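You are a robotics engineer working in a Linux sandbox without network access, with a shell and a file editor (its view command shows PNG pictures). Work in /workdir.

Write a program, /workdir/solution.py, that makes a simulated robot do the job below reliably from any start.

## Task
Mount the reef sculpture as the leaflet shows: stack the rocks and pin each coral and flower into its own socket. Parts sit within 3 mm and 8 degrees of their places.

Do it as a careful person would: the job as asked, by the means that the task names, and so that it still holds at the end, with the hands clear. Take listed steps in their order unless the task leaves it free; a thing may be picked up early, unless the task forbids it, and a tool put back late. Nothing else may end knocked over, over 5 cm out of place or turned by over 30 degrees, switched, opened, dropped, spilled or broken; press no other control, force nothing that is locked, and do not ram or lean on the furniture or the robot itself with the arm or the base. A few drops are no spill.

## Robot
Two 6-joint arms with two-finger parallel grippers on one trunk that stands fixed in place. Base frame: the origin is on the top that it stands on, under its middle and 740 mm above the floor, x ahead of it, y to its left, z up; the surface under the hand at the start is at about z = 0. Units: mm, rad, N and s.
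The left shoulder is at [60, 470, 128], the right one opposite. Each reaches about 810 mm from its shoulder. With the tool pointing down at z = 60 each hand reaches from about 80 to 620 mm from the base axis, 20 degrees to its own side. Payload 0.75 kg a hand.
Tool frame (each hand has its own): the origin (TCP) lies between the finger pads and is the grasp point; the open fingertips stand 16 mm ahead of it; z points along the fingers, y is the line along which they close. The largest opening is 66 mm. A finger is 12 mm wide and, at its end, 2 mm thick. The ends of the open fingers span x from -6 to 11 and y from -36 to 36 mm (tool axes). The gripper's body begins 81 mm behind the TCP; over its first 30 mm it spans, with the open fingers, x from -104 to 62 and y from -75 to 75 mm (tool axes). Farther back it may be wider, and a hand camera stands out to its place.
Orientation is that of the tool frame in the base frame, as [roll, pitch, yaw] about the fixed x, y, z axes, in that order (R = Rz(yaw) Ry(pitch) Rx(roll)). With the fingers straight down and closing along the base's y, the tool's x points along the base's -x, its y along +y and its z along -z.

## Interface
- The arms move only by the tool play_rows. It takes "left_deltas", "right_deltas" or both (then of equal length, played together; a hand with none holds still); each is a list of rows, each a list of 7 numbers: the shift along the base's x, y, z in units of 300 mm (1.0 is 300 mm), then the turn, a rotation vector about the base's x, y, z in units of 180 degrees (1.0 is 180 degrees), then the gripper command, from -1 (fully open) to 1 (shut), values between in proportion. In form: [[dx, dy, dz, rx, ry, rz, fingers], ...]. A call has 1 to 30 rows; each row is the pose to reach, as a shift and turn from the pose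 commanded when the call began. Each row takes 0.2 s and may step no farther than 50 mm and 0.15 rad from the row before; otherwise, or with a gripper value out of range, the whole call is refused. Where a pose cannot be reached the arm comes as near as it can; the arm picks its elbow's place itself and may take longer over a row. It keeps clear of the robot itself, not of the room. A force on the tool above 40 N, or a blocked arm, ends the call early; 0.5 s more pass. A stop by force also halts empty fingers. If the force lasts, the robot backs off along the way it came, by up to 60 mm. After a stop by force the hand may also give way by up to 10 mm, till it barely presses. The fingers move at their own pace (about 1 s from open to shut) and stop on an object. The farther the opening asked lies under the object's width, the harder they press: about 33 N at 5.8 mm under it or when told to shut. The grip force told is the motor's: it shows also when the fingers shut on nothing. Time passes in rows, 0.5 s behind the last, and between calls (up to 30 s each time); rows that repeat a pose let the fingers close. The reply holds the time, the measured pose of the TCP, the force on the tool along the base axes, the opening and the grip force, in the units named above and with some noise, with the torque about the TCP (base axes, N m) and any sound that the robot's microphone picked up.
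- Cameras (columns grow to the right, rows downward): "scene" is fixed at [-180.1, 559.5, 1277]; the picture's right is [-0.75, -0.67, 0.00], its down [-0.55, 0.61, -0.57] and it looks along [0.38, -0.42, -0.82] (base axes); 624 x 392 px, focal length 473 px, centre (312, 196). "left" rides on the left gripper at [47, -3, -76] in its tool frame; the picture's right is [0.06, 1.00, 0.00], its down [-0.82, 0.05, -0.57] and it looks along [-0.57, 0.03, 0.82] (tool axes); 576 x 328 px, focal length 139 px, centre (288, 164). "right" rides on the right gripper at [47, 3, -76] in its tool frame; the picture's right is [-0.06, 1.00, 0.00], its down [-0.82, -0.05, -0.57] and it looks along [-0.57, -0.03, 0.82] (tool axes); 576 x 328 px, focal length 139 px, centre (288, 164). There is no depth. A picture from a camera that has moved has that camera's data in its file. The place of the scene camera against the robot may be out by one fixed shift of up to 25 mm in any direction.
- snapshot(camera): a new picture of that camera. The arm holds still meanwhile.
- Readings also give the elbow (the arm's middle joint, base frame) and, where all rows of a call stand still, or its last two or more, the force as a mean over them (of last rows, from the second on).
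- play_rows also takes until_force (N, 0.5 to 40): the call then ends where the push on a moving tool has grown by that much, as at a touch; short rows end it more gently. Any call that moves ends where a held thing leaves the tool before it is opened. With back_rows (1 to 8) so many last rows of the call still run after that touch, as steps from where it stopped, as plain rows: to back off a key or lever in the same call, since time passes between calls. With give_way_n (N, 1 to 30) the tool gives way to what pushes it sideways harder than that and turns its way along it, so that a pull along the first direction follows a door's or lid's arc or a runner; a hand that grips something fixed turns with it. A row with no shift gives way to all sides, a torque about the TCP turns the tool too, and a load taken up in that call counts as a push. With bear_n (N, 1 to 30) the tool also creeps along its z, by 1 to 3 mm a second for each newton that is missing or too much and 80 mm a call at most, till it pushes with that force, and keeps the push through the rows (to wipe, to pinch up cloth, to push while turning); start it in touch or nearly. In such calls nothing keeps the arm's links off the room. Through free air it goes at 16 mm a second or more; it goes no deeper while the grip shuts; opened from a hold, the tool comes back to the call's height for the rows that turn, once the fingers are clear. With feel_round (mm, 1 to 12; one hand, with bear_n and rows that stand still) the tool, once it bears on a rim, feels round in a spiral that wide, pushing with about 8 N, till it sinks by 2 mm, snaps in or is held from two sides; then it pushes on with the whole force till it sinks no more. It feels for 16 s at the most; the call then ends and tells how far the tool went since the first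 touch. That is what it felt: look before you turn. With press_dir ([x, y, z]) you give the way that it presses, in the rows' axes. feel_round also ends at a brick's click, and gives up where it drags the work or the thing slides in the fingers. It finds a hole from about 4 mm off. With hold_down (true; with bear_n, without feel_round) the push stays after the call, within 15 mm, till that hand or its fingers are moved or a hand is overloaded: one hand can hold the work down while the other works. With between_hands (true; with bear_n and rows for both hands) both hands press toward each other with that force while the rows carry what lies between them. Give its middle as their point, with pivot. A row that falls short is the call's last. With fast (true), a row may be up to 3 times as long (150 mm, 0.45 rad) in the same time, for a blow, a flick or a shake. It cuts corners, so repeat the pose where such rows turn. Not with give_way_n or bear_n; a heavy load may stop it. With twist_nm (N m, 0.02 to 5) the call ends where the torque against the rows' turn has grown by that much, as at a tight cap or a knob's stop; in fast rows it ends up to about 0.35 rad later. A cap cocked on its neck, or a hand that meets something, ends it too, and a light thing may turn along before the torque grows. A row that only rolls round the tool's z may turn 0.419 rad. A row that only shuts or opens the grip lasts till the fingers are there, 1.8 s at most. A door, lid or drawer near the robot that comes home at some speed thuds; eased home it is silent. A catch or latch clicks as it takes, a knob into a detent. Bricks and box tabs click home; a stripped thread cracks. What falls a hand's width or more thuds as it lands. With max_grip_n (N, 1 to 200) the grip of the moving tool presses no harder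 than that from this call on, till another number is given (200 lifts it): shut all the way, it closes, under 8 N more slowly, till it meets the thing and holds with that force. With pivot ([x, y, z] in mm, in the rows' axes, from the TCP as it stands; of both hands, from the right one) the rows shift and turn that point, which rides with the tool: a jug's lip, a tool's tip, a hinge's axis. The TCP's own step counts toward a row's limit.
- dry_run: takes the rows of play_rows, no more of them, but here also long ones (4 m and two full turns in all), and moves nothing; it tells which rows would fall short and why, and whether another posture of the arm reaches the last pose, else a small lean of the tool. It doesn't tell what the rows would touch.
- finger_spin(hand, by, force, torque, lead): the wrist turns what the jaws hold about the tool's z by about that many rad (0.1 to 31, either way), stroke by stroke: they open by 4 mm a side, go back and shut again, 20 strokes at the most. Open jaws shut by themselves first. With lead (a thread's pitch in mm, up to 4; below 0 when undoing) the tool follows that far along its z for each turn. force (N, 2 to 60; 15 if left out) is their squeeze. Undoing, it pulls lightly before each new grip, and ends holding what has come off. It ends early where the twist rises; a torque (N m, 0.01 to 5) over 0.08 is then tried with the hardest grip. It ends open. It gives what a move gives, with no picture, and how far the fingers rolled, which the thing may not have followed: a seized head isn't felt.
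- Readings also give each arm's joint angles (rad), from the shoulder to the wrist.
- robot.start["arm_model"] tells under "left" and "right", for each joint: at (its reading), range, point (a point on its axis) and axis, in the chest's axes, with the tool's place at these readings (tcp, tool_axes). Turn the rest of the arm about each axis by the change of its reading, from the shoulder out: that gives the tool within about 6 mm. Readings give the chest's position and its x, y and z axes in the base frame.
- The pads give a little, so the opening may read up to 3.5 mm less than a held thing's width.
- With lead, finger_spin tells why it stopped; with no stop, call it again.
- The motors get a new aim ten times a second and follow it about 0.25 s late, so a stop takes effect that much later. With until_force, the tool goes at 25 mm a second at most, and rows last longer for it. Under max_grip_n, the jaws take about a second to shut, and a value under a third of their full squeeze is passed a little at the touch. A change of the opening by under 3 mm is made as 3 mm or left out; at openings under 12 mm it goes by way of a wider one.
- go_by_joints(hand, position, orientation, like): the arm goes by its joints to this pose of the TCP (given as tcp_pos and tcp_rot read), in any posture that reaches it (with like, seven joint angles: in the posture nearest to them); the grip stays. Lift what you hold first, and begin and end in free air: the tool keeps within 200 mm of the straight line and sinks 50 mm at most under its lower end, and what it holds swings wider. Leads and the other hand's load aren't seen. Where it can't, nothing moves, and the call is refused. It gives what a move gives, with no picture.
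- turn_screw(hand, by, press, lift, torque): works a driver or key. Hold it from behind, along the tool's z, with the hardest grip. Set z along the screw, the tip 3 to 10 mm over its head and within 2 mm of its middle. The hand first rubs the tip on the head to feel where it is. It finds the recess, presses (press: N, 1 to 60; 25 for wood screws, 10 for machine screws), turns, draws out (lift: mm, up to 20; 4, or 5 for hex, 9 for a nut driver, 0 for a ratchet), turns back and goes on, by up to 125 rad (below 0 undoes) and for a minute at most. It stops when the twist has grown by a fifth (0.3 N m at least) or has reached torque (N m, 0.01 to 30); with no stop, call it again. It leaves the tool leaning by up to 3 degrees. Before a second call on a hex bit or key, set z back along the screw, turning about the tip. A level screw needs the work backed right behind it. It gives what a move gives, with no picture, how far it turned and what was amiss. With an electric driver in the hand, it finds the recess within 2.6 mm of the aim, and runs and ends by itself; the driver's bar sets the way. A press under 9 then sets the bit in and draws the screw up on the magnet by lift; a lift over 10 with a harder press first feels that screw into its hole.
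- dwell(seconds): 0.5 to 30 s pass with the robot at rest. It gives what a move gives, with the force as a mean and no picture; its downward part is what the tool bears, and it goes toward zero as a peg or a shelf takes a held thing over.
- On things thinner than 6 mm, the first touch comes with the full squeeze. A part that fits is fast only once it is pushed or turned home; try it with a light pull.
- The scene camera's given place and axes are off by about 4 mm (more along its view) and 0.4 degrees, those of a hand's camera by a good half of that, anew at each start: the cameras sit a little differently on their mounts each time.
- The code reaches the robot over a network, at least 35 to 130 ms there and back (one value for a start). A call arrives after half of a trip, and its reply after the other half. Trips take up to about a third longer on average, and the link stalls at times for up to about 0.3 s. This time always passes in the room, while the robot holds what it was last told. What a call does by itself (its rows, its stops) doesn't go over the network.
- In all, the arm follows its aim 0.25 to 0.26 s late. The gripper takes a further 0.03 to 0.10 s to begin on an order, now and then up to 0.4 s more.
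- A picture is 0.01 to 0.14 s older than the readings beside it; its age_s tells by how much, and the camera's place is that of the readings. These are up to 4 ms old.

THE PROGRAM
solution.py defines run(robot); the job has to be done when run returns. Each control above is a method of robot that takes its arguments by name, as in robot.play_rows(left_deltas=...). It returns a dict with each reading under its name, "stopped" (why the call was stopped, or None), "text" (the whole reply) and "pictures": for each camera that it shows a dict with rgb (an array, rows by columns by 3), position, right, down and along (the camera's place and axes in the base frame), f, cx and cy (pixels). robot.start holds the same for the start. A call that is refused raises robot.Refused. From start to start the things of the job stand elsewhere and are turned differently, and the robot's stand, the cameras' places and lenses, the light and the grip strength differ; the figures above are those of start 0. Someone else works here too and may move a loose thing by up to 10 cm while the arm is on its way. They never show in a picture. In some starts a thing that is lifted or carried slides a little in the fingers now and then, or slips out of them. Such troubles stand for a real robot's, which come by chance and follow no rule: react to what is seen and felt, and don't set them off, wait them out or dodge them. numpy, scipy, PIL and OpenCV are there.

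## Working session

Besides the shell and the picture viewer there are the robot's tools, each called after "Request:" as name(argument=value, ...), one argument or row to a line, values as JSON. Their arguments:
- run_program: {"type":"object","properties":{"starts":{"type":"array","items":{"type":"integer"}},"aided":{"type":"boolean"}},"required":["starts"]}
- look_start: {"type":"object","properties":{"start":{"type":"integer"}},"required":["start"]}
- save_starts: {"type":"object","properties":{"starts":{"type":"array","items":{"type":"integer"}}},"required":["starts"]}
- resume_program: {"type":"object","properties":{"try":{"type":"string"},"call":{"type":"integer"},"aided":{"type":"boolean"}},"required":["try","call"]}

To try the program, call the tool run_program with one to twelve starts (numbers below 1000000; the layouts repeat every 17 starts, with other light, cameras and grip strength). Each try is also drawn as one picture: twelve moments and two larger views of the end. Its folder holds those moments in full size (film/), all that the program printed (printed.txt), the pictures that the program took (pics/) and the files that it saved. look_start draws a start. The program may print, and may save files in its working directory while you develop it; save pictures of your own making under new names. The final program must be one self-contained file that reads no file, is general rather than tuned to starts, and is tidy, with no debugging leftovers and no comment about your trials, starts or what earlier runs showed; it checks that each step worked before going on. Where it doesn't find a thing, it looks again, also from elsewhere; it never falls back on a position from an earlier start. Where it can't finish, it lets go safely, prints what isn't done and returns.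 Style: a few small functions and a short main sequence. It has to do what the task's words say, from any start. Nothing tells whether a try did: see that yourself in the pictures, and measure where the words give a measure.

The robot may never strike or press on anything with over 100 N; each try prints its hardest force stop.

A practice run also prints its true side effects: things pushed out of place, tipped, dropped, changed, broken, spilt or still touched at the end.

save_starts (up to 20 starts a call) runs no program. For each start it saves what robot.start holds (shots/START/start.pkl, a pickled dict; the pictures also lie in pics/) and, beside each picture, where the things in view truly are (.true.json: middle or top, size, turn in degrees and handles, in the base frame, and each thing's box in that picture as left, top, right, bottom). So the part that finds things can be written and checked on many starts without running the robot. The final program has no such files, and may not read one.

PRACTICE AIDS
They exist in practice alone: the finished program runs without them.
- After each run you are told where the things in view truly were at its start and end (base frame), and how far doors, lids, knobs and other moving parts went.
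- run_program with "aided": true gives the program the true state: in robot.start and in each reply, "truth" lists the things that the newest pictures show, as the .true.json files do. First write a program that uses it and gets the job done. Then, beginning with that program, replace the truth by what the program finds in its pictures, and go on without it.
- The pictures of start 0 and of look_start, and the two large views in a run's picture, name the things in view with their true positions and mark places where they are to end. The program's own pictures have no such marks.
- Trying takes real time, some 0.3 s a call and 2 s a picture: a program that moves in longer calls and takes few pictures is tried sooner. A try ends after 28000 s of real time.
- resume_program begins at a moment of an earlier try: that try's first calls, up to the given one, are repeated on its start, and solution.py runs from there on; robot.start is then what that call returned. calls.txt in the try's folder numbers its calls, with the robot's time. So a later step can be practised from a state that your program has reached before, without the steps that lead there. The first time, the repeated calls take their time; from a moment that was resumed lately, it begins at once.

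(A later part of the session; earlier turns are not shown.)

View /workdir/v/m0.png

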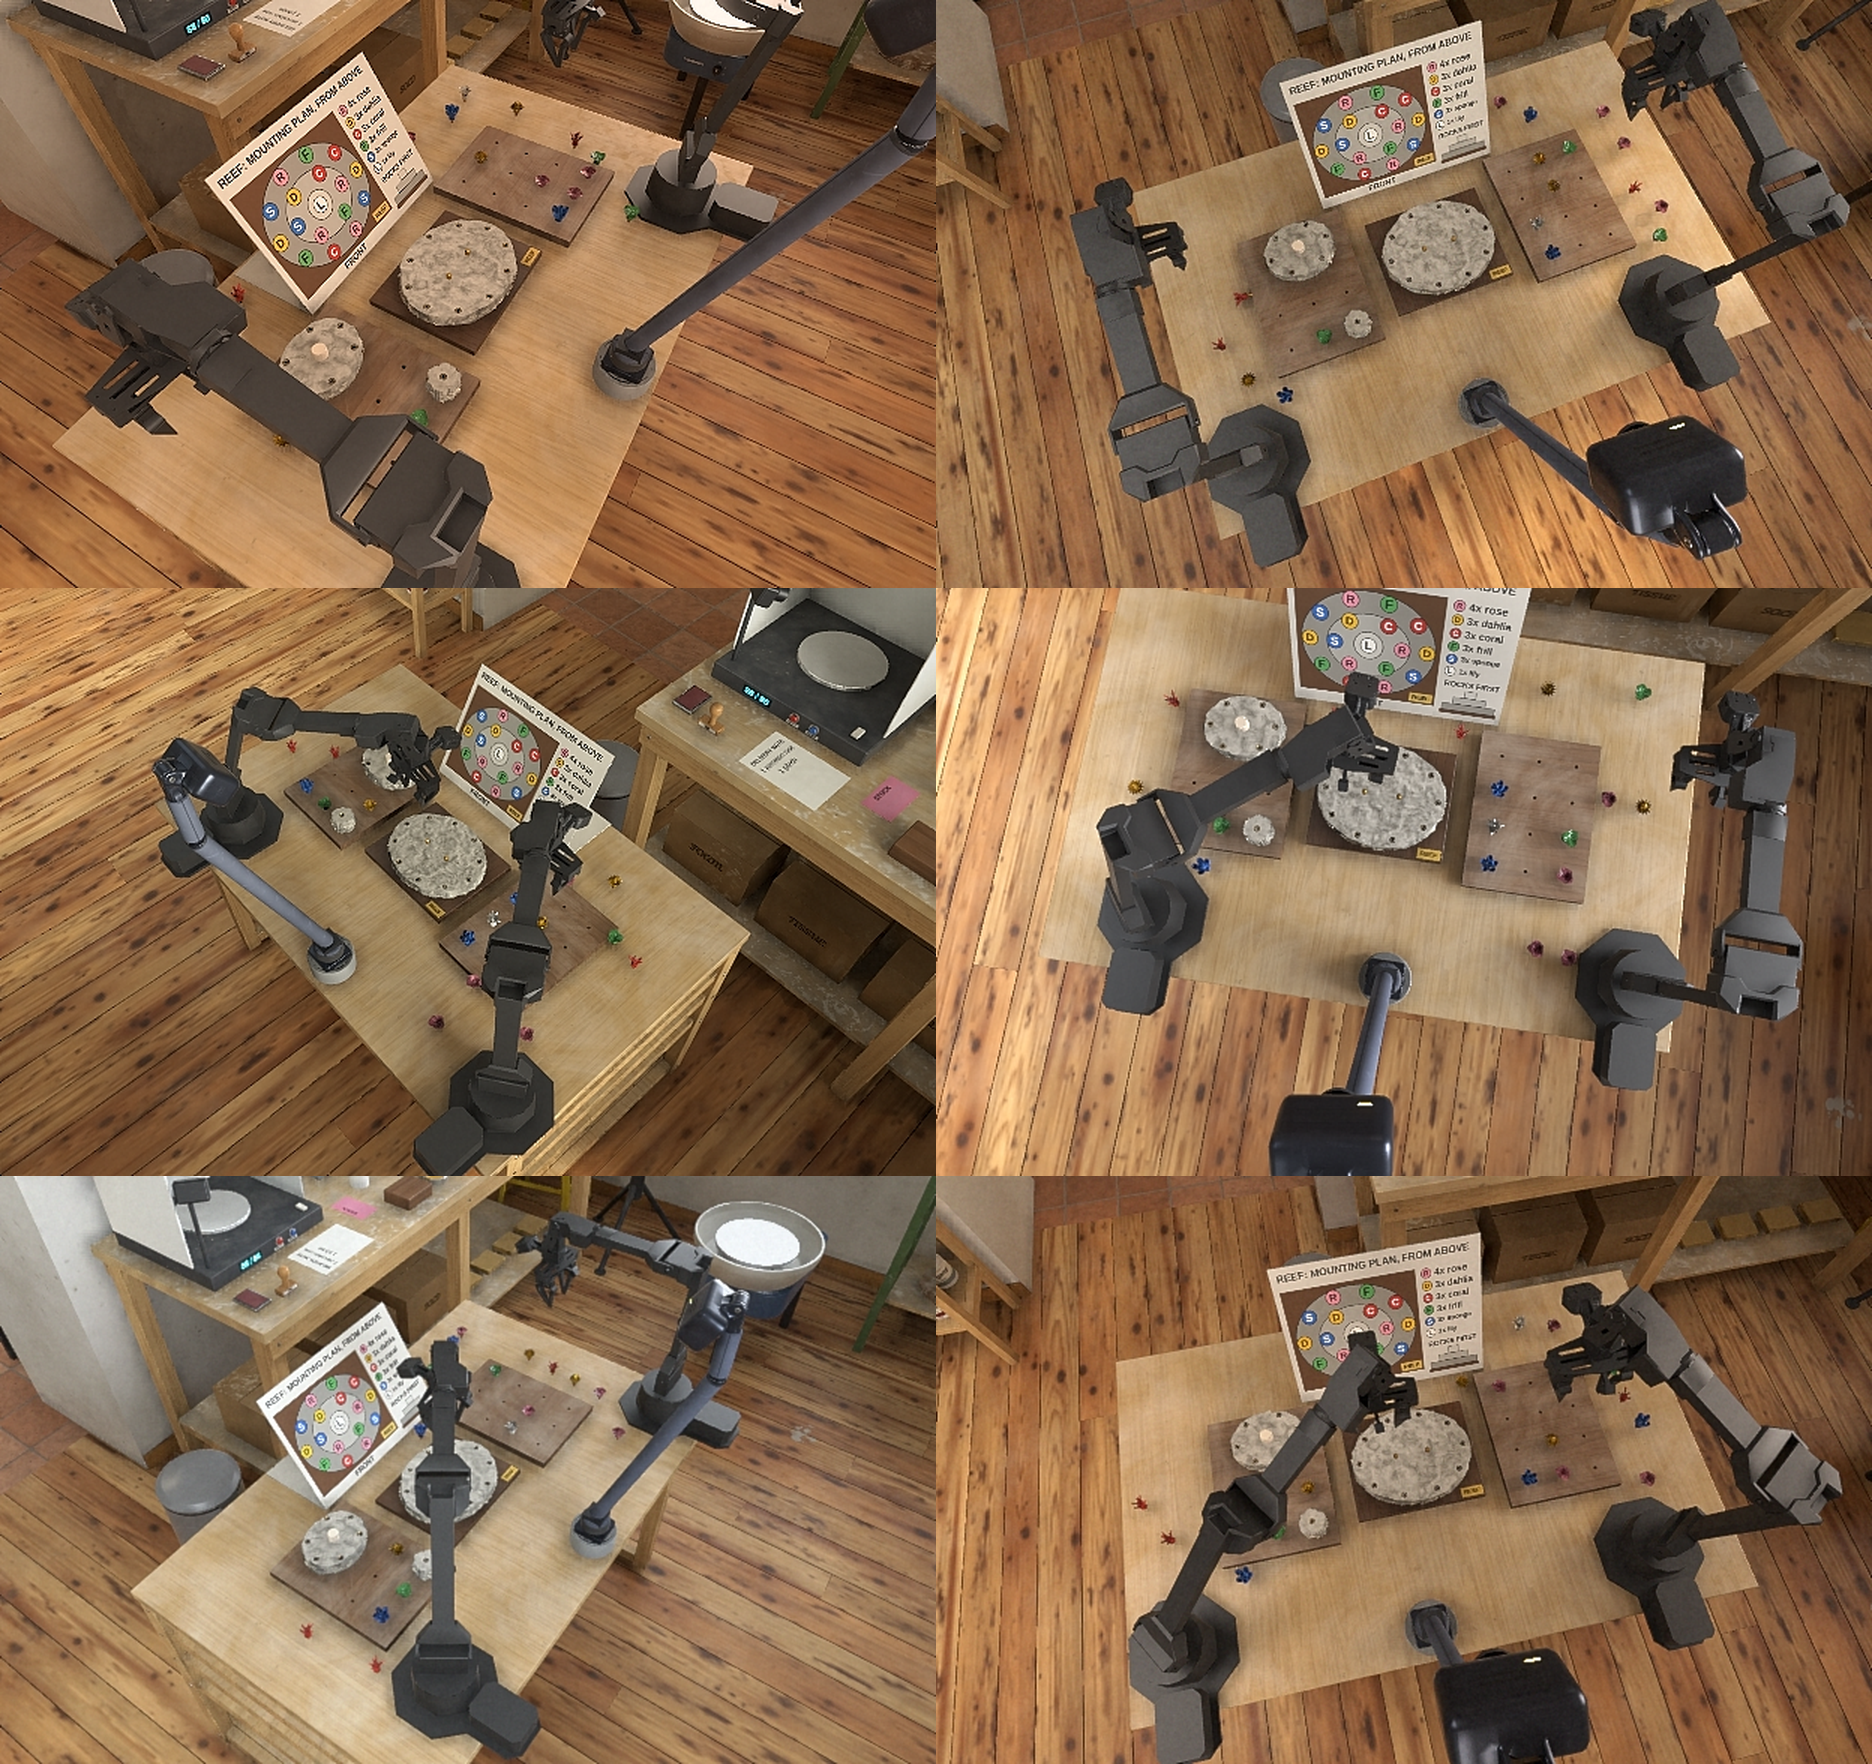

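```bash
cd /workdir; tail -n +120 v/truth.txt
```

```text
== start 7 16
   middle rock            [445.0, 250.0, 46.0] [156.0, 124.0, 51.0] -84.0 0 [20.0, 71.0] 
   peak rock              [245.0, 185.0, 39.0] [54.0, 54.0, 37.0] -90.0 0 [20.0, 57.0] 
   pinned branch coral    [280.0, 460.0, 10.0] [34.0, 34.0, 41.0] 39.0 66 [-20.0, 40.0] 
   pinned branch coral    [325.0, 260.0, 27.0] [34.0, 34.0, 41.0] -43.0 0 [7.0, 48.0] 
   pinned branch coral    [395.0, -415.0, 27.0] [34.0, 34.0, 41.0] 161.0 0 [7.0, 48.0] 
   pinned dahlia          [309.0, 444.0, 19.0] [34.0, 34.0, 38.0] 9.0 180 [0.0, 38.0] 
   pinned dahlia          [395.0, -340.0, 26.0] [34.0, 34.0, 38.0] 114.0 0 [7.0, 45.0] 
   pinned lettuce coral   [245.0, 260.0, 27.0] [34.0, 34.0, 39.0] 98.0 0 [7.0, 46.0] 
   pinned lettuce coral   [319.0, -540.0, 20.0] [34.0, 34.0, 39.0] 111.0 0 [0.0, 39.0] 
   pinned lettuce coral   [470.0, -415.0, 27.0] [34.0, 34.0, 39.0] -58.0 0 [7.0, 46.0] 
   pinned rose            [201.0, -536.0, 17.0] [34.0, 34.0, 34.0] 56.0 0 [0.0, 34.0] 
   pinned rose            [245.0, -340.0, 24.0] [34.0, 34.0, 34.0] -168.0 0 [7.0, 41.0] 
   pinned rose            [616.0, -312.0, 17.0] [34.0, 34.0, 34.0] -21.0 0 [0.0, 34.0] 
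   pinned tube sponge     [171.0, 302.0, 25.0] [34.0, 34.0, 50.0] 102.0 0 [0.0, 50.0] 
   pinned tube sponge     [591.0, -425.0, 25.0] [34.0, 34.0, 50.0] -48.0 0 [0.0, 50.0] 
   reef base              [350.0, -40.0, 27.0] [272.0, 226.0, 54.0] -90.0 0 [0.0, 54.0] 
== start 8 16
   middle rock            [445.0, 300.0, 46.0] [156.0, 124.0, 51.0] -84.0 0 [20.0, 71.0] 
   peak rock              [245.0, 235.0, 39.0] [54.0, 54.0, 37.0] -90.0 0 [20.0, 57.0] 
   pinned branch coral    [325.0, 310.0, 27.0] [34.0, 34.0, 41.0] -43.0 0 [7.0, 48.0] 
   pinned branch coral    [325.0, 385.0, 27.0] [34.0, 34.0, 41.0] -90.0 0 [7.0, 48.0] 
   pinned branch coral    [499.0, -52.0, 20.0] [34.0, 34.0, 41.0] 90.0 0 [0.0, 41.0] 
   pinned dahlia          [395.0, -290.0, 26.0] [34.0, 34.0, 38.0] 114.0 0 [7.0, 45.0] 
   pinned dahlia          [412.0, 531.0, 19.0] [34.0, 34.0, 38.0] -173.0 0 [0.0, 38.0] 
   pinned lettuce coral   [245.0, 310.0, 27.0] [34.0, 34.0, 39.0] 98.0 0 [7.0, 46.0] 
   pinned lettuce coral   [279.0, -520.0, 20.0] [34.0, 34.0, 39.0] 32.0 0 [0.0, 39.0] 
   pinned lettuce coral   [625.0, -285.0, 20.0] [34.0, 34.0, 39.0] -77.0 0 [0.0, 39.0] 
   pinned rose            [185.0, -373.0, 17.0] [34.0, 34.0, 34.0] -103.0 0 [0.0, 34.0] 
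   pinned rose            [320.0, -290.0, 24.0] [34.0, 34.0, 34.0] -27.0 0 [7.0, 41.0] 
   pinned rose            [683.0, -308.0, 17.0] [34.0, 34.0, 34.0] -80.0 0 [0.0, 34.0] 
   pinned tube sponge     [167.0, 365.0, 25.0] [34.0, 34.0, 50.0] 145.0 0 [0.0, 50.0] 
   pinned tube sponge     [395.0, -215.0, 32.0] [34.0, 34.0, 50.0] 67.0 0 [7.0, 57.0] 
   reef base              [350.0, 10.0, 27.0] [272.0, 226.0, 54.0] -90.0 0 [0.0, 54.0] 
== start 9 16
   middle rock            [445.0, 250.0, 46.0] [156.0, 124.0, 51.0] -84.0 0 [20.0, 71.0] 
   peak rock              [245.0, 185.0, 39.0] [54.0, 54.0, 37.0] -90.0 0 [20.0, 57.0] 
   pinned branch coral    [325.0, 260.0, 27.0] [34.0, 34.0, 41.0] -43.0 0 [7.0, 48.0] 
   pinned branch coral    [325.0, 335.0, 27.0] [34.0, 34.0, 41.0] -90.0 0 [7.0, 48.0] 
   pinned branch coral    [502.0, -179.0, 20.0] [34.0, 34.0, 41.0] -103.0 0 [0.0, 41.0] 
   pinned dahlia          [252.0, 493.0, 12.0] [34.0, 34.0, 38.0] 84.0 58 [-19.0, 42.0] 
   pinned dahlia          [610.0, -293.0, 19.0] [34.0, 34.0, 38.0] 51.0 0 [0.0, 38.0] 
   pinned lettuce coral   [245.0, 260.0, 27.0] [34.0, 34.0, 39.0] 98.0 0 [7.0, 46.0] 
   pinned lettuce coral   [397.0, -545.0, 20.0] [34.0, 34.0, 39.0] -100.0 0 [0.0, 39.0] 
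   pinned lettuce coral   [586.0, -362.0, 20.0] [34.0, 34.0, 39.0] 13.0 0 [0.0, 39.0] 
   pinned rose            [123.0, -301.0, 17.0] [34.0, 34.0, 34.0] 132.0 0 [0.0, 34.0] 
   pinned rose            [245.0, -415.0, 24.0] [34.0, 34.0, 34.0] -121.0 0 [7.0, 41.0] 
   pinned rose            [320.0, -340.0, 24.0] [34.0, 34.0, 34.0] -27.0 0 [7.0, 41.0] 
   pinned tube sponge     [165.0, 292.0, 25.0] [34.0, 34.0, 50.0] 11.0 0 [0.0, 50.0] 
   pinned tube sponge     [395.0, -265.0, 32.0] [34.0, 34.0, 50.0] 67.0 0 [7.0, 57.0] 
   reef base              [350.0, -40.0, 27.0] [272.0, 226.0, 54.0] -90.0 0 [0.0, 54.0] 
== start 10 16
   middle rock            [445.0, 250.0, 46.0] [156.0, 124.0, 51.0] -84.0 0 [20.0, 71.0] 
   peak rock              [245.0, 185.0, 39.0] [54.0, 54.0, 37.0] -90.0 0 [20.0, 57.0] 
   pinned branch coral    [211.0, 442.0, 20.0] [34.0, 34.0, 41.0] -68.0 0 [0.0, 41.0] 
   pinned branch coral    [437.0, 439.0, 20.0] [34.0, 34.0, 41.0] 53.0 0 [0.0, 41.0] 
   pinned branch coral    [485.0, -544.0, 20.0] [34.0, 34.0, 41.0] -142.0 0 [0.0, 41.0] 
   pinned dahlia          [325.0, 185.0, 26.0] [34.0, 34.0, 38.0] 4.0 0 [7.0, 45.0] 
   pinned dahlia          [570.0, -309.0, 19.0] [34.0, 34.0, 38.0] 27.0 0 [0.0, 38.0] 
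   pinned lettuce coral   [245.0, 260.0, 27.0] [34.0, 34.0, 39.0] 98.0 0 [7.0, 46.0] 
   pinned lettuce coral   [320.0, -415.0, 27.0] [34.0, 34.0, 39.0] 20.0 0 [7.0, 46.0] 
   pinned lettuce coral   [470.0, -415.0, 27.0] [34.0, 34.0, 39.0] -58.0 0 [7.0, 46.0] 
   pinned rose            [249.0, -558.0, 17.0] [34.0, 34.0, 34.0] 137.0 0 [0.0, 34.0] 
   pinned rose            [320.0, -340.0, 24.0] [34.0, 34.0, 34.0] -27.0 0 [7.0, 41.0] 
   pinned rose            [349.0, -556.0, 17.0] [34.0, 34.0, 34.0] 68.0 0 [0.0, 34.0] 
   pinned tube sponge     [176.0, 321.0, 12.0] [34.0, 34.0, 50.0] -107.0 69 [-19.0, 43.0] 
   pinned tube sponge     [665.0, -413.0, 25.0] [34.0, 34.0, 50.0] -18.0 0 [0.0, 50.0] 
   reef base              [350.0, -40.0, 27.0] [272.0, 226.0, 54.0] -90.0 0 [0.0, 54.0] 
== start 11 16
   middle rock            [445.0, 250.0, 46.0] [156.0, 124.0, 51.0] -84.0 0 [20.0, 71.0] 
   peak rock              [245.0, 185.0, 39.0] [54.0, 54.0, 37.0] -90.0 0 [20.0, 57.0] 
   pinned branch coral    [325.0, 260.0, 27.0] [34.0, 34.0, 41.0] -43.0 0 [7.0, 48.0] 
   pinned branch coral    [392.0, 475.0, 20.0] [34.0, 34.0, 41.0] 43.0 0 [0.0, 41.0] 
   pinned branch coral    [642.0, -381.0, 20.0] [34.0, 34.0, 41.0] 178.0 0 [0.0, 41.0] 
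   pinned dahlia          [395.0, -340.0, 26.0] [34.0, 34.0, 38.0] 114.0 0 [7.0, 45.0] 
   pinned dahlia          [464.0, 419.0, 19.0] [34.0, 34.0, 38.0] -145.0 0 [0.0, 38.0] 
   pinned lettuce coral   [130.0, 335.0, 20.0] [34.0, 34.0, 39.0] 111.0 0 [0.0, 39.0] 
   pinned lettuce coral   [419.0, -511.0, 20.0] [34.0, 34.0, 39.0] -144.0 0 [0.0, 39.0] 
   pinned lettuce coral   [492.0, -471.0, 20.0] [34.0, 34.0, 39.0] 68.0 0 [0.0, 39.0] 
   pinned rose            [245.0, -473.0, 17.0] [34.0, 34.0, 34.0] -77.0 0 [0.0, 34.0] 
   pinned rose            [245.0, -415.0, 24.0] [34.0, 34.0, 34.0] -121.0 0 [7.0, 41.0] 
   pinned rose            [343.0, -513.0, 17.0] [34.0, 34.0, 34.0] -46.0 0 [0.0, 34.0] 
   pinned tube sponge     [245.0, 335.0, 32.0] [34.0, 34.0, 50.0] 51.0 0 [7.0, 57.0] 
   pinned tube sponge     [395.0, -265.0, 32.0] [34.0, 34.0, 50.0] 67.0 0 [7.0, 57.0] 
   reef base              [350.0, -40.0, 27.0] [272.0, 226.0, 54.0] -90.0 0 [0.0, 54.0] 
== start 12 16
   middle rock            [445.0, 250.0, 46.0] [156.0, 124.0, 51.0] -84.0 0 [20.0, 71.0] 
   peak rock              [245.0, 185.0, 39.0] [54.0, 54.0, 37.0] -90.0 0 [20.0, 57.0] 
   pinned branch coral    [353.0, 486.0, 20.0] [34.0, 34.0, 41.0] -23.0 0 [0.0, 41.0] 
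   pinned branch coral    [371.0, 401.0, 10.0] [34.0, 34.0, 41.0] -116.0 66 [-17.0, 37.0] 
   pinned branch coral    [616.0, -405.0, 20.0] [34.0, 34.0, 41.0] -77.0 0 [0.0, 41.0] 
   pinned dahlia          [325.0, 185.0, 26.0] [34.0, 34.0, 38.0] 4.0 0 [7.0, 45.0] 
   pinned dahlia          [395.0, -340.0, 26.0] [34.0, 34.0, 38.0] 114.0 0 [7.0, 45.0] 
   pinned lettuce coral   [245.0, 260.0, 27.0] [34.0, 34.0, 39.0] 98.0 0 [7.0, 46.0] 
   pinned lettuce coral   [279.0, -475.0, 20.0] [34.0, 34.0, 39.0] 106.0 0 [0.0, 39.0] 
   pinned lettuce coral   [490.0, -546.0, 20.0] [34.0, 34.0, 39.0] 68.0 0 [0.0, 39.0] 
   pinned rose            [245.0, -415.0, 24.0] [34.0, 34.0, 34.0] -121.0 0 [7.0, 41.0] 
   pinned rose            [320.0, -340.0, 24.0] [34.0, 34.0, 34.0] -27.0 0 [7.0, 41.0] 
   pinned rose            [362.0, -526.0, 17.0] [34.0, 34.0, 34.0] -176.0 0 [0.0, 34.0] 
   pinned tube sponge     [147.0, 359.0, 25.0] [34.0, 34.0, 50.0] 159.0 0 [0.0, 50.0] 
   pinned tube sponge     [638.0, -334.0, 25.0] [34.0, 34.0, 50.0] 124.0 0 [0.0, 50.0] 
   reef base              [350.0, -40.0, 27.0] [272.0, 226.0, 54.0] -90.0 0 [0.0, 54.0] 
== start 13 16
   middle rock            [445.0, 350.0, 46.0] [156.0, 124.0, 51.0] -84.0 0 [20.0, 71.0] 
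   peak rock              [245.0, 285.0, 39.0] [54.0, 54.0, 37.0] -90.0 0 [20.0, 57.0] 
   pinned branch coral    [298.0, 543.0, 20.0] [34.0, 34.0, 41.0] 164.0 0 [0.0, 41.0] 
   pinned branch coral    [332.0, -474.0, 20.0] [34.0, 34.0, 41.0] -41.0 0 [0.0, 41.0] 
   pinned branch coral    [353.0, 618.0, 20.0] [34.0, 34.0, 41.0] -104.0 0 [0.0, 41.0] 
   pinned dahlia          [240.0, -414.0, 19.0] [34.0, 34.0, 38.0] -13.0 0 [0.0, 38.0] 
   pinned dahlia          [470.0, -240.0, 26.0] [34.0, 34.0, 38.0] -105.0 0 [7.0, 45.0] 
   pinned dahlia          [505.0, 81.0, 19.0] [34.0, 34.0, 38.0] -4.0 0 [0.0, 38.0] 
   pinned lettuce coral   [117.0, -336.0, 20.0] [34.0, 34.0, 39.0] -84.0 0 [0.0, 39.0] 
   pinned lettuce coral   [245.0, 360.0, 27.0] [34.0, 34.0, 39.0] 98.0 0 [7.0, 46.0] 
   pinned rose            [320.0, -240.0, 24.0] [34.0, 34.0, 34.0] -27.0 0 [7.0, 41.0] 
   pinned rose            [330.0, -407.0, 17.0] [34.0, 34.0, 34.0] 177.0 0 [0.0, 34.0] 
   pinned rose            [622.0, -402.0, 11.0] [34.0, 34.0, 34.0] 92.0 58 [-19.0, 40.0] 
   pinned tube sponge     [245.0, 435.0, 32.0] [34.0, 34.0, 50.0] 51.0 0 [7.0, 57.0] 
   pinned tube sponge     [671.0, -291.0, 25.0] [34.0, 34.0, 50.0] -45.0 0 [0.0, 50.0] 
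   reef base              [350.0, 60.0, 27.0] [272.0, 226.0, 54.0] -90.0 0 [0.0, 54.0] 
== start 14 16
   middle rock            [445.0, 250.0, 46.0] [156.0, 124.0, 51.0] -84.0 0 [20.0, 71.0] 
   peak rock              [245.0, 185.0, 39.0] [54.0, 54.0, 37.0] -90.0 0 [20.0, 57.0] 
   pinned branch coral    [219.0, 400.0, 10.0] [34.0, 34.0, 41.0] 56.0 66 [-17.0, 37.0] 
   pinned branch coral    [426.0, 519.0, 20.0] [34.0, 34.0, 41.0] 126.0 0 [0.0, 41.0] 
   pinned branch coral    [469.0, -540.0, 20.0] [34.0, 34.0, 41.0] -167.0 0 [0.0, 41.0] 
   pinned dahlia          [325.0, 185.0, 26.0] [34.0, 34.0, 38.0] 4.0 0 [7.0, 45.0] 
   pinned dahlia          [395.0, -340.0, 26.0] [34.0, 34.0, 38.0] 114.0 0 [7.0, 45.0] 
   pinned lettuce coral   [226.0, -504.0, 20.0] [34.0, 34.0, 39.0] 1.0 0 [0.0, 39.0] 
   pinned lettuce coral   [245.0, 260.0, 27.0] [34.0, 34.0, 39.0] 98.0 0 [7.0, 46.0] 
   pinned lettuce coral   [621.0, -307.0, 20.0] [34.0, 34.0, 39.0] -89.0 0 [0.0, 39.0] 
   pinned rose            [170.0, -392.0, 17.0] [34.0, 34.0, 34.0] -25.0 180 [0.0, 34.0] 
   pinned rose            [245.0, -340.0, 24.0] [34.0, 34.0, 34.0] -168.0 0 [7.0, 41.0] 
   pinned rose            [502.0, -206.0, 17.0] [34.0, 34.0, 34.0] 92.0 0 [0.0, 34.0] 
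   pinned tube sponge     [114.0, 322.0, 25.0] [34.0, 34.0, 50.0] -171.0 0 [0.0, 50.0] 
   pinned tube sponge     [540.0, -408.0, 11.0] [34.0, 34.0, 50.0] 75.0 68 [-20.0, 43.0] 
   reef base              [350.0, -40.0, 27.0] [272.0, 226.0, 54.0] -90.0 0 [0.0, 54.0] 
== start 15 16
   middle rock            [445.0, 250.0, 46.0] [156.0, 124.0, 51.0] -84.0 0 [20.0, 71.0] 
   peak rock              [245.0, 185.0, 39.0] [54.0, 54.0, 37.0] -90.0 0 [20.0, 57.0] 
   pinned branch coral    [292.0, -534.0, 10.0] [34.0, 34.0, 41.0] -104.0 66 [-19.0, 40.0] 
   pinned branch coral    [325.0, 260.0, 27.0] [34.0, 34.0, 41.0] -43.0 0 [7.0, 48.0] 
   pinned branch coral    [362.0, 433.0, 20.0] [34.0, 34.0, 41.0] -14.0 0 [0.0, 41.0] 
   pinned dahlia          [325.0, 185.0, 26.0] [34.0, 34.0, 38.0] 4.0 0 [7.0, 45.0] 
   pinned dahlia          [395.0, -340.0, 26.0] [34.0, 34.0, 38.0] 114.0 0 [7.0, 45.0] 
   pinned lettuce coral   [128.0, 338.0, 20.0] [34.0, 34.0, 39.0] 97.0 0 [0.0, 39.0] 
   pinned lettuce coral   [547.0, -539.0, 20.0] [34.0, 34.0, 39.0] -174.0 0 [0.0, 39.0] 
   pinned lettuce coral   [582.0, -407.0, 20.0] [34.0, 34.0, 39.0] -124.0 0 [0.0, 39.0] 
   pinned rose            [61.0, -326.0, 17.0] [34.0, 34.0, 34.0] 84.0 0 [0.0, 34.0] 
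   pinned rose            [184.0, -285.0, 17.0] [34.0, 34.0, 34.0] 149.0 0 [0.0, 34.0] 
   pinned rose            [331.0, -522.0, 17.0] [34.0, 34.0, 34.0] 67.0 180 [0.0, 34.0] 
   pinned tube sponge     [245.0, 335.0, 32.0] [34.0, 34.0, 50.0] 51.0 0 [7.0, 57.0] 
   pinned tube sponge     [626.0, -326.0, 25.0] [34.0, 34.0, 50.0] -24.0 0 [0.0, 50.0] 
   reef base              [350.0, -40.0, 27.0] [272.0, 226.0, 54.0] -90.0 0 [0.0, 54.0] 
== start 16 16
   middle rock            [445.0, 350.0, 46.0] [156.0, 124.0, 51.0] -84.0 0 [20.0, 71.0] 
   peak rock              [245.0, 285.0, 39.0] [54.0, 54.0, 37.0] -90.0 0 [20.0, 57.0] 
   pinned branch coral    [168.0, -393.0, 20.0] [34.0, 34.0, 41.0] 165.0 0 [0.0, 41.0] 
   pinned branch coral    [215.0, 537.0, 20.0] [34.0, 34.0, 41.0] -65.0 0 [0.0, 41.0] 
   pinned branch coral    [397.0, 587.0, 20.0] [34.0, 34.0, 41.0] -97.0 0 [0.0, 41.0] 
   pinned dahlia          [325.0, 285.0, 26.0] [34.0, 34.0, 38.0] 4.0 0 [7.0, 45.0] 
   pinned dahlia          [612.0, -277.0, 19.0] [34.0, 34.0, 38.0] -85.0 0 [0.0, 38.0] 
   pinned lettuce coral   [240.0, -396.0, 20.0] [34.0, 34.0, 39.0] -61.0 0 [0.0, 39.0] 
   pinned lettuce coral   [245.0, 360.0, 27.0] [34.0, 34.0, 39.0] 98.0 0 [7.0, 46.0] 
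   pinned lettuce coral   [548.0, -212.0, 20.0] [34.0, 34.0, 39.0] 163.0 0 [0.0, 39.0] 
   pinned rose            [259.0, -301.0, 24.0] [34.0, 34.0, 34.0] -121.0 0 [7.0, 41.0] 
   pinned rose            [259.0, -226.0, 24.0] [34.0, 34.0, 34.0] -168.0 0 [7.0, 41.0] 
   pinned rose            [607.0, -368.0, 17.0] [34.0, 34.0, 34.0] -115.0 0 [0.0, 34.0] 
   pinned tube sponge     [190.0, 440.0, 25.0] [34.0, 34.0, 50.0] 37.0 0 [0.0, 50.0] 
   pinned tube sponge     [409.0, -151.0, 32.0] [34.0, 34.0, 50.0] 67.0 0 [7.0, 57.0] 
   reef base              [350.0, 60.0, 27.0] [272.0, 226.0, 54.0] -90.0 0 [0.0, 54.0] 
```

View /workdir/v/m1.png

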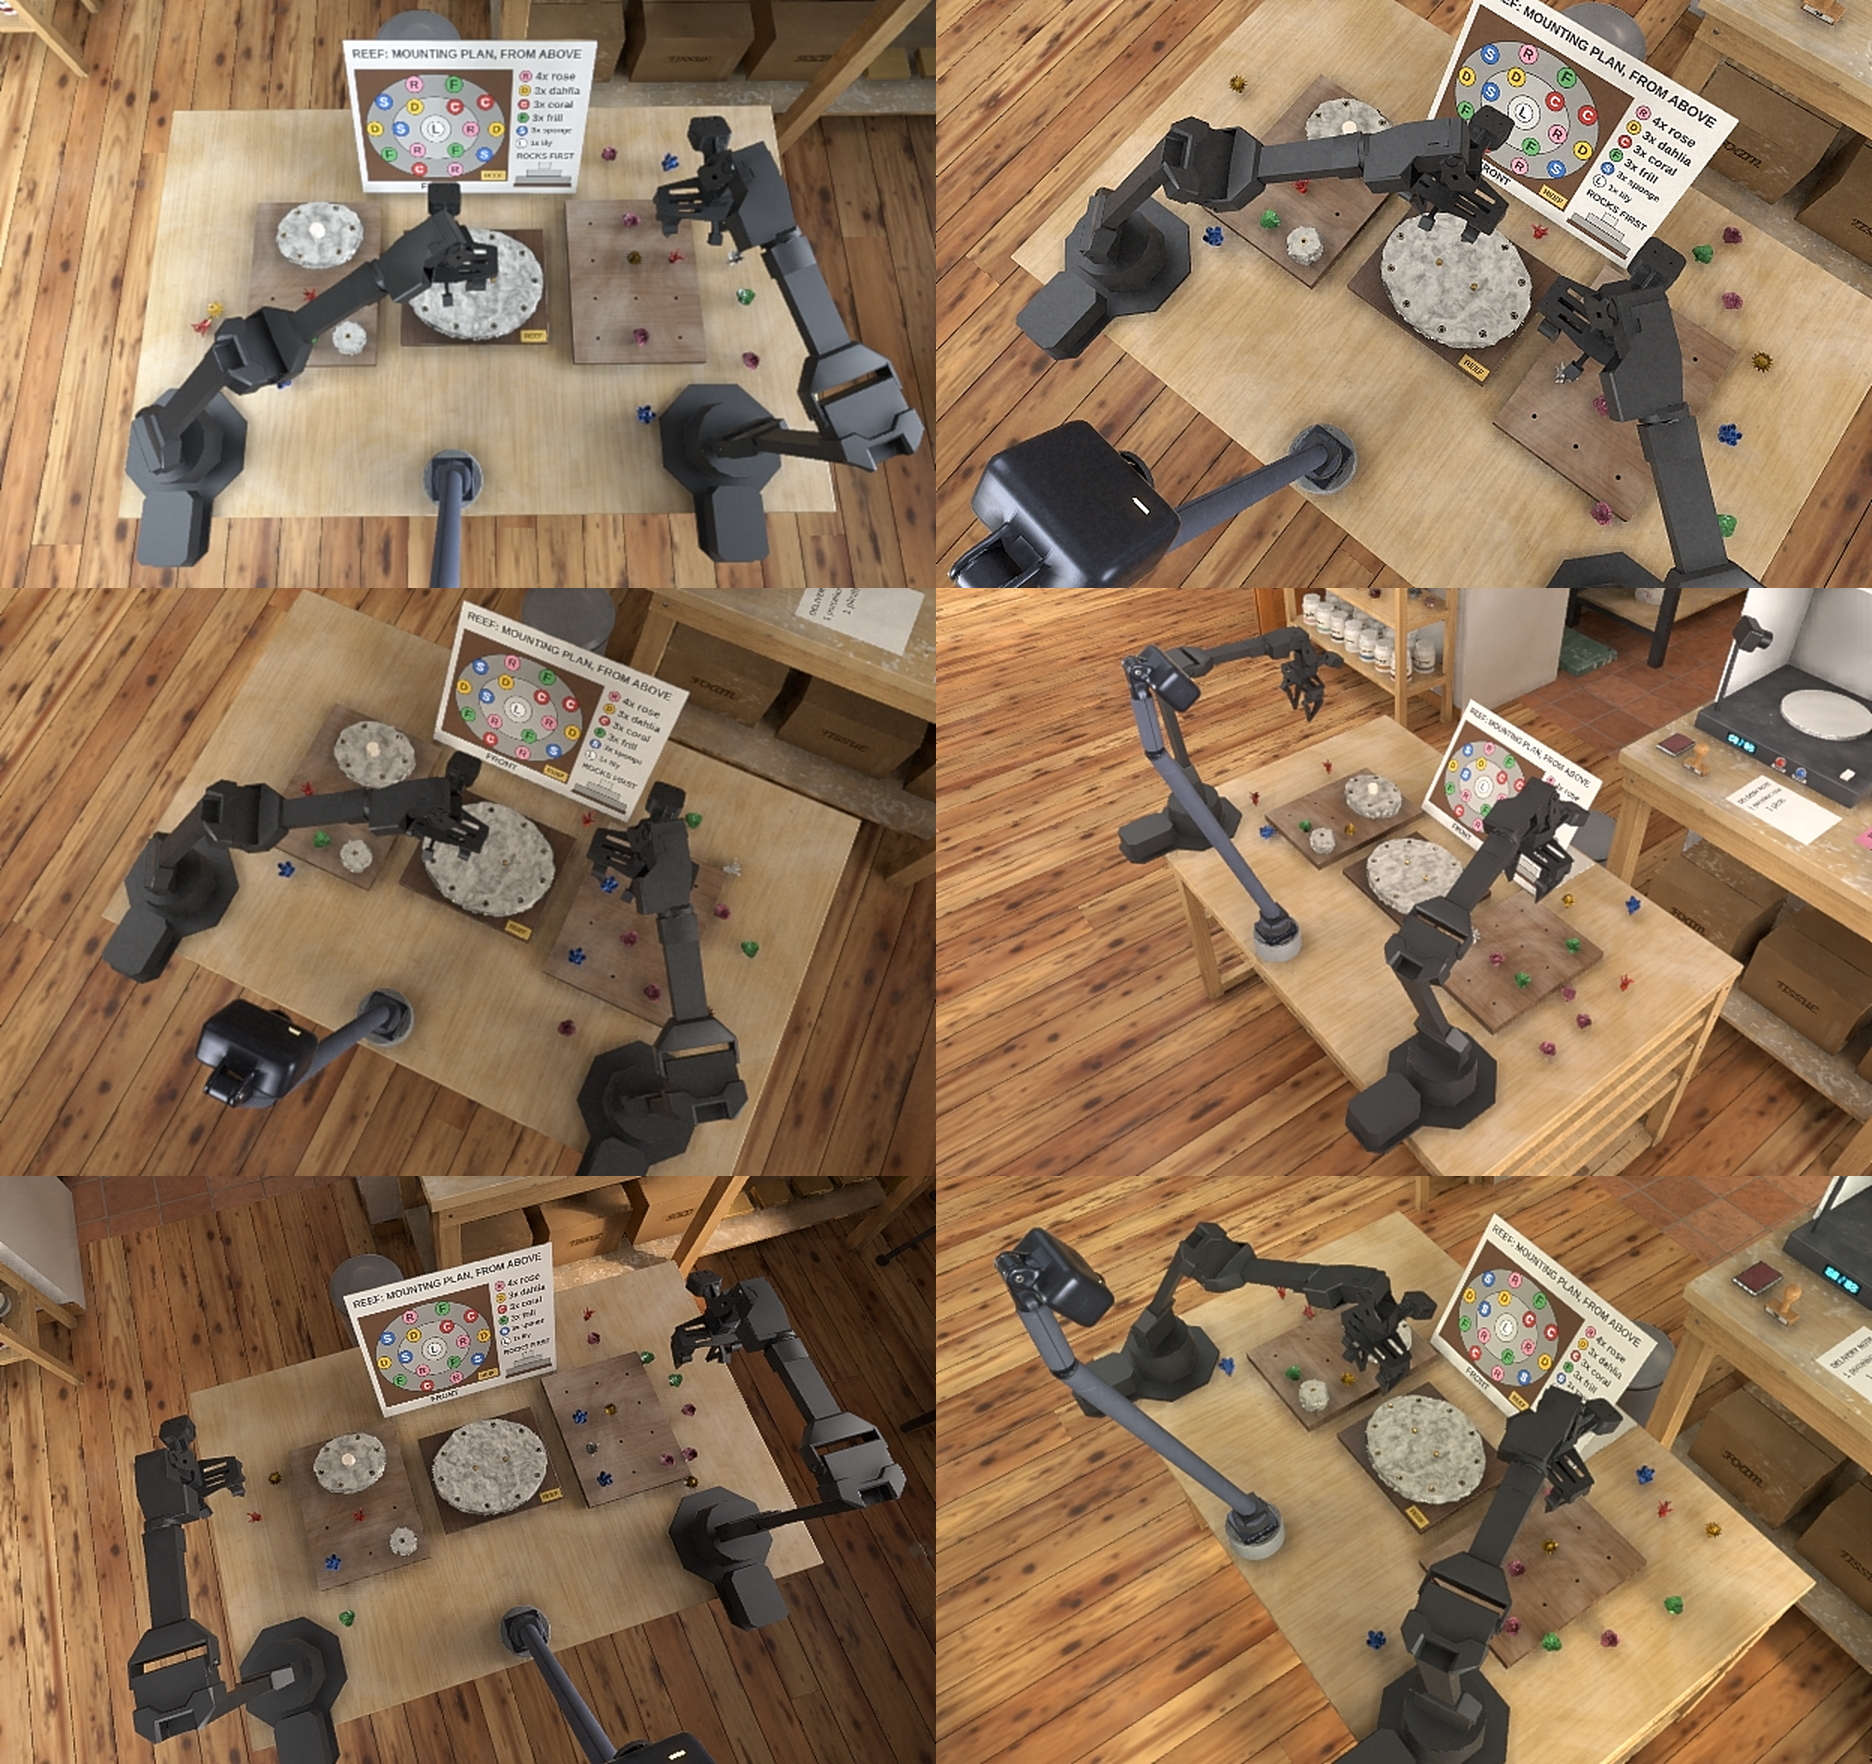

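View /workdir/v/m2.png

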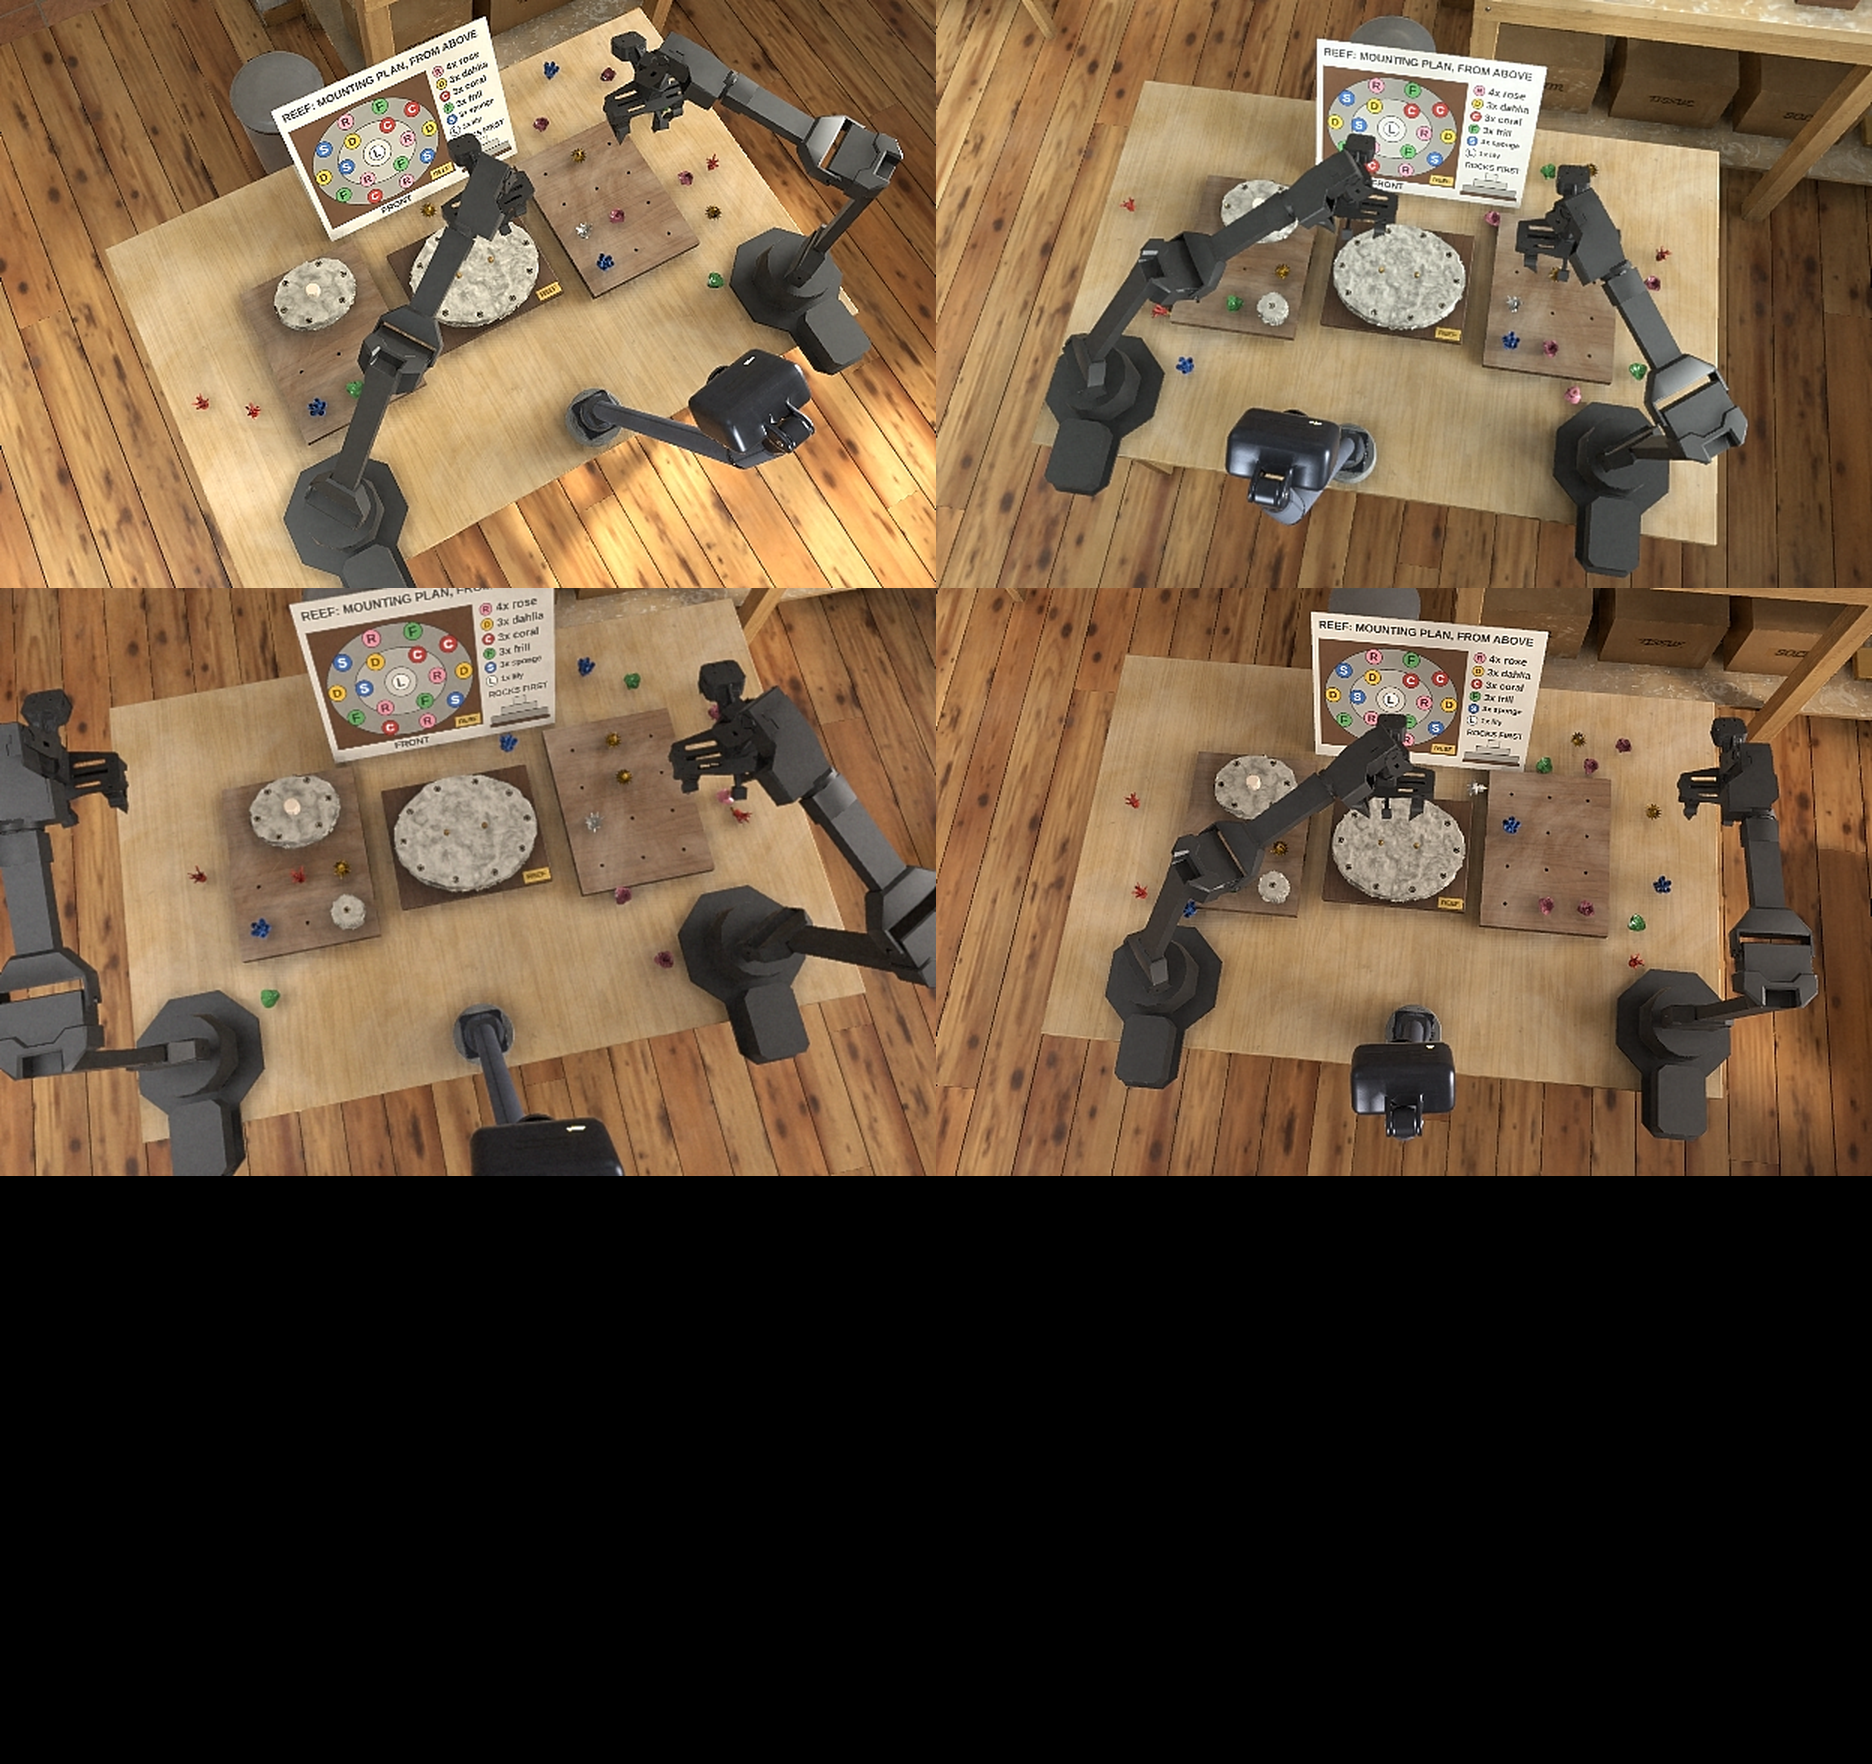

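```bash
cd /workdir; which gcc g++ cc clang; python3 -c "
import pkgutil; print([m.name for m in pkgutil.iter_modules() if 'site-packages' in str(m.module_finder)])"
cat > solution.py <<'EOF'
import numpy as np, time, pickle
from scipy.spatial.transform import Rotation as Rot

def pose(r,h):
    return np.array(r[h+'_tcp_pos']), Rot.from_euler('xyz', r[h+'_tcp_rot'])
def tool(yaw, pitch):
    return Rot.from_euler('z', yaw, degrees=True)*Rot.from_euler('y', -pitch, degrees=True)*Rot.from_matrix(np.diag([-1.,1,-1]))

def run(robot):
    print([a for a in dir(robot) if not a.startswith('_')])
    log=[]
    cmd={h:pose(robot.start,h) for h in ('left','right')}
    def move(h,p,R,g=-1,hold=2,**kw):
        p0,R0=cmd[h]
        d=np.array(p)-p0; w=(R*R0.inv()).as_rotvec()
        n=int(max(1,np.ceil(np.linalg.norm(d)/35),np.ceil(np.linalg.norm(w)/0.13)))
        rows=[list(d*min(1,k/n)/300)+list(w*min(1,k/n)/np.pi)+[g] for k in range(1,n+1+hold)]
        t=time.time()
        r=robot.play_rows(**{h+'_deltas':rows},**kw)
        cmd[h]=(np.array(p,float),R)
        q,Q=pose(r,h)
        print('move',h,p,'err',(q-p).round(1),np.degrees((Q*R.inv()).as_rotvec()).round(1),r['stopped'],list(r['pictures']),'t',r['time'],round(time.time()-t,2))
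        log.append(('move',h,p,R.as_matrix(),r))
        return r
    def snap(c):
        t=time.time()
        r=robot.snapshot(camera=c)
        print('snap',c,r.get('time'),round(time.time()-t,2))
        log.append(('snap',c,r))
        return r
    r=move('right',[320,-340,150],tool(0,0)); print(r['text']); print({k:v for k,v in r.items() if k not in('pictures','text')})
    r=snap('right'); print(r['text']); print({k:v for k,v in r.items() if k not in('pictures','text')})
    move('right',[320,-340,70],tool(0,0)); snap('right')
    move('right',[320,-340,70],tool(0,35)); snap('right')
    move('right',[320,-340,40],tool(0,35)); snap('right')
    move('right',[320,-340,120],tool(30,35))
    move('right',[395,-265,75],tool(30,35)); snap('right')
    move('right',[350,-60,140],tool(50,30)); snap('right')
    move('right',[330,-100,90],tool(50,35)); snap('right'); snap('scene')
    move('right',[330,-300,200],tool(30,0))
    move('left',[316,485,120],tool(0,0)); snap('left')
    move('left',[316,485,45],tool(0,0)); snap('left')
    move('left',[427,451,80],tool(0,35)); snap('left')
    move('left',[427,451,40],tool(0,35)); snap('left')
    move('left',[427,451,130],tool(-20,0));
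    move('left',[445,250,130],tool(-30,0)); snap('left')
    move('left',[445,250,100],tool(-30,35)); snap('left')
    move('left',[245,185,100],tool(-50,20)); snap('left')
    move('left',[245,185,75],tool(-50,35)); snap('left')
    move('left',[245,335,200],tool(-30,0))
    pickle.dump(log,open('log.pkl','wb'))
EOF
```

```text
['OpenGL', 'PIL', 'absl', 'etils', 'fsspec', 'glfw', 'importlib_resources', 'mujoco', 'numpy', 'scipy', 'typing_extensions', 'zipp']which: no gcc in (/usr/local/sbin:/usr/local/bin:/usr/sbin:/usr/bin:/sbin:/bin)
which: no g++ in (/usr/local/sbin:/usr/local/bin:/usr/sbin:/usr/bin:/sbin:/bin)
which: no cc in (/usr/local/sbin:/usr/local/bin:/usr/sbin:/usr/bin:/sbin:/bin)
which: no clang in (/usr/local/sbin:/usr/local/bin:/usr/sbin:/usr/bin:/sbin:/bin)
```

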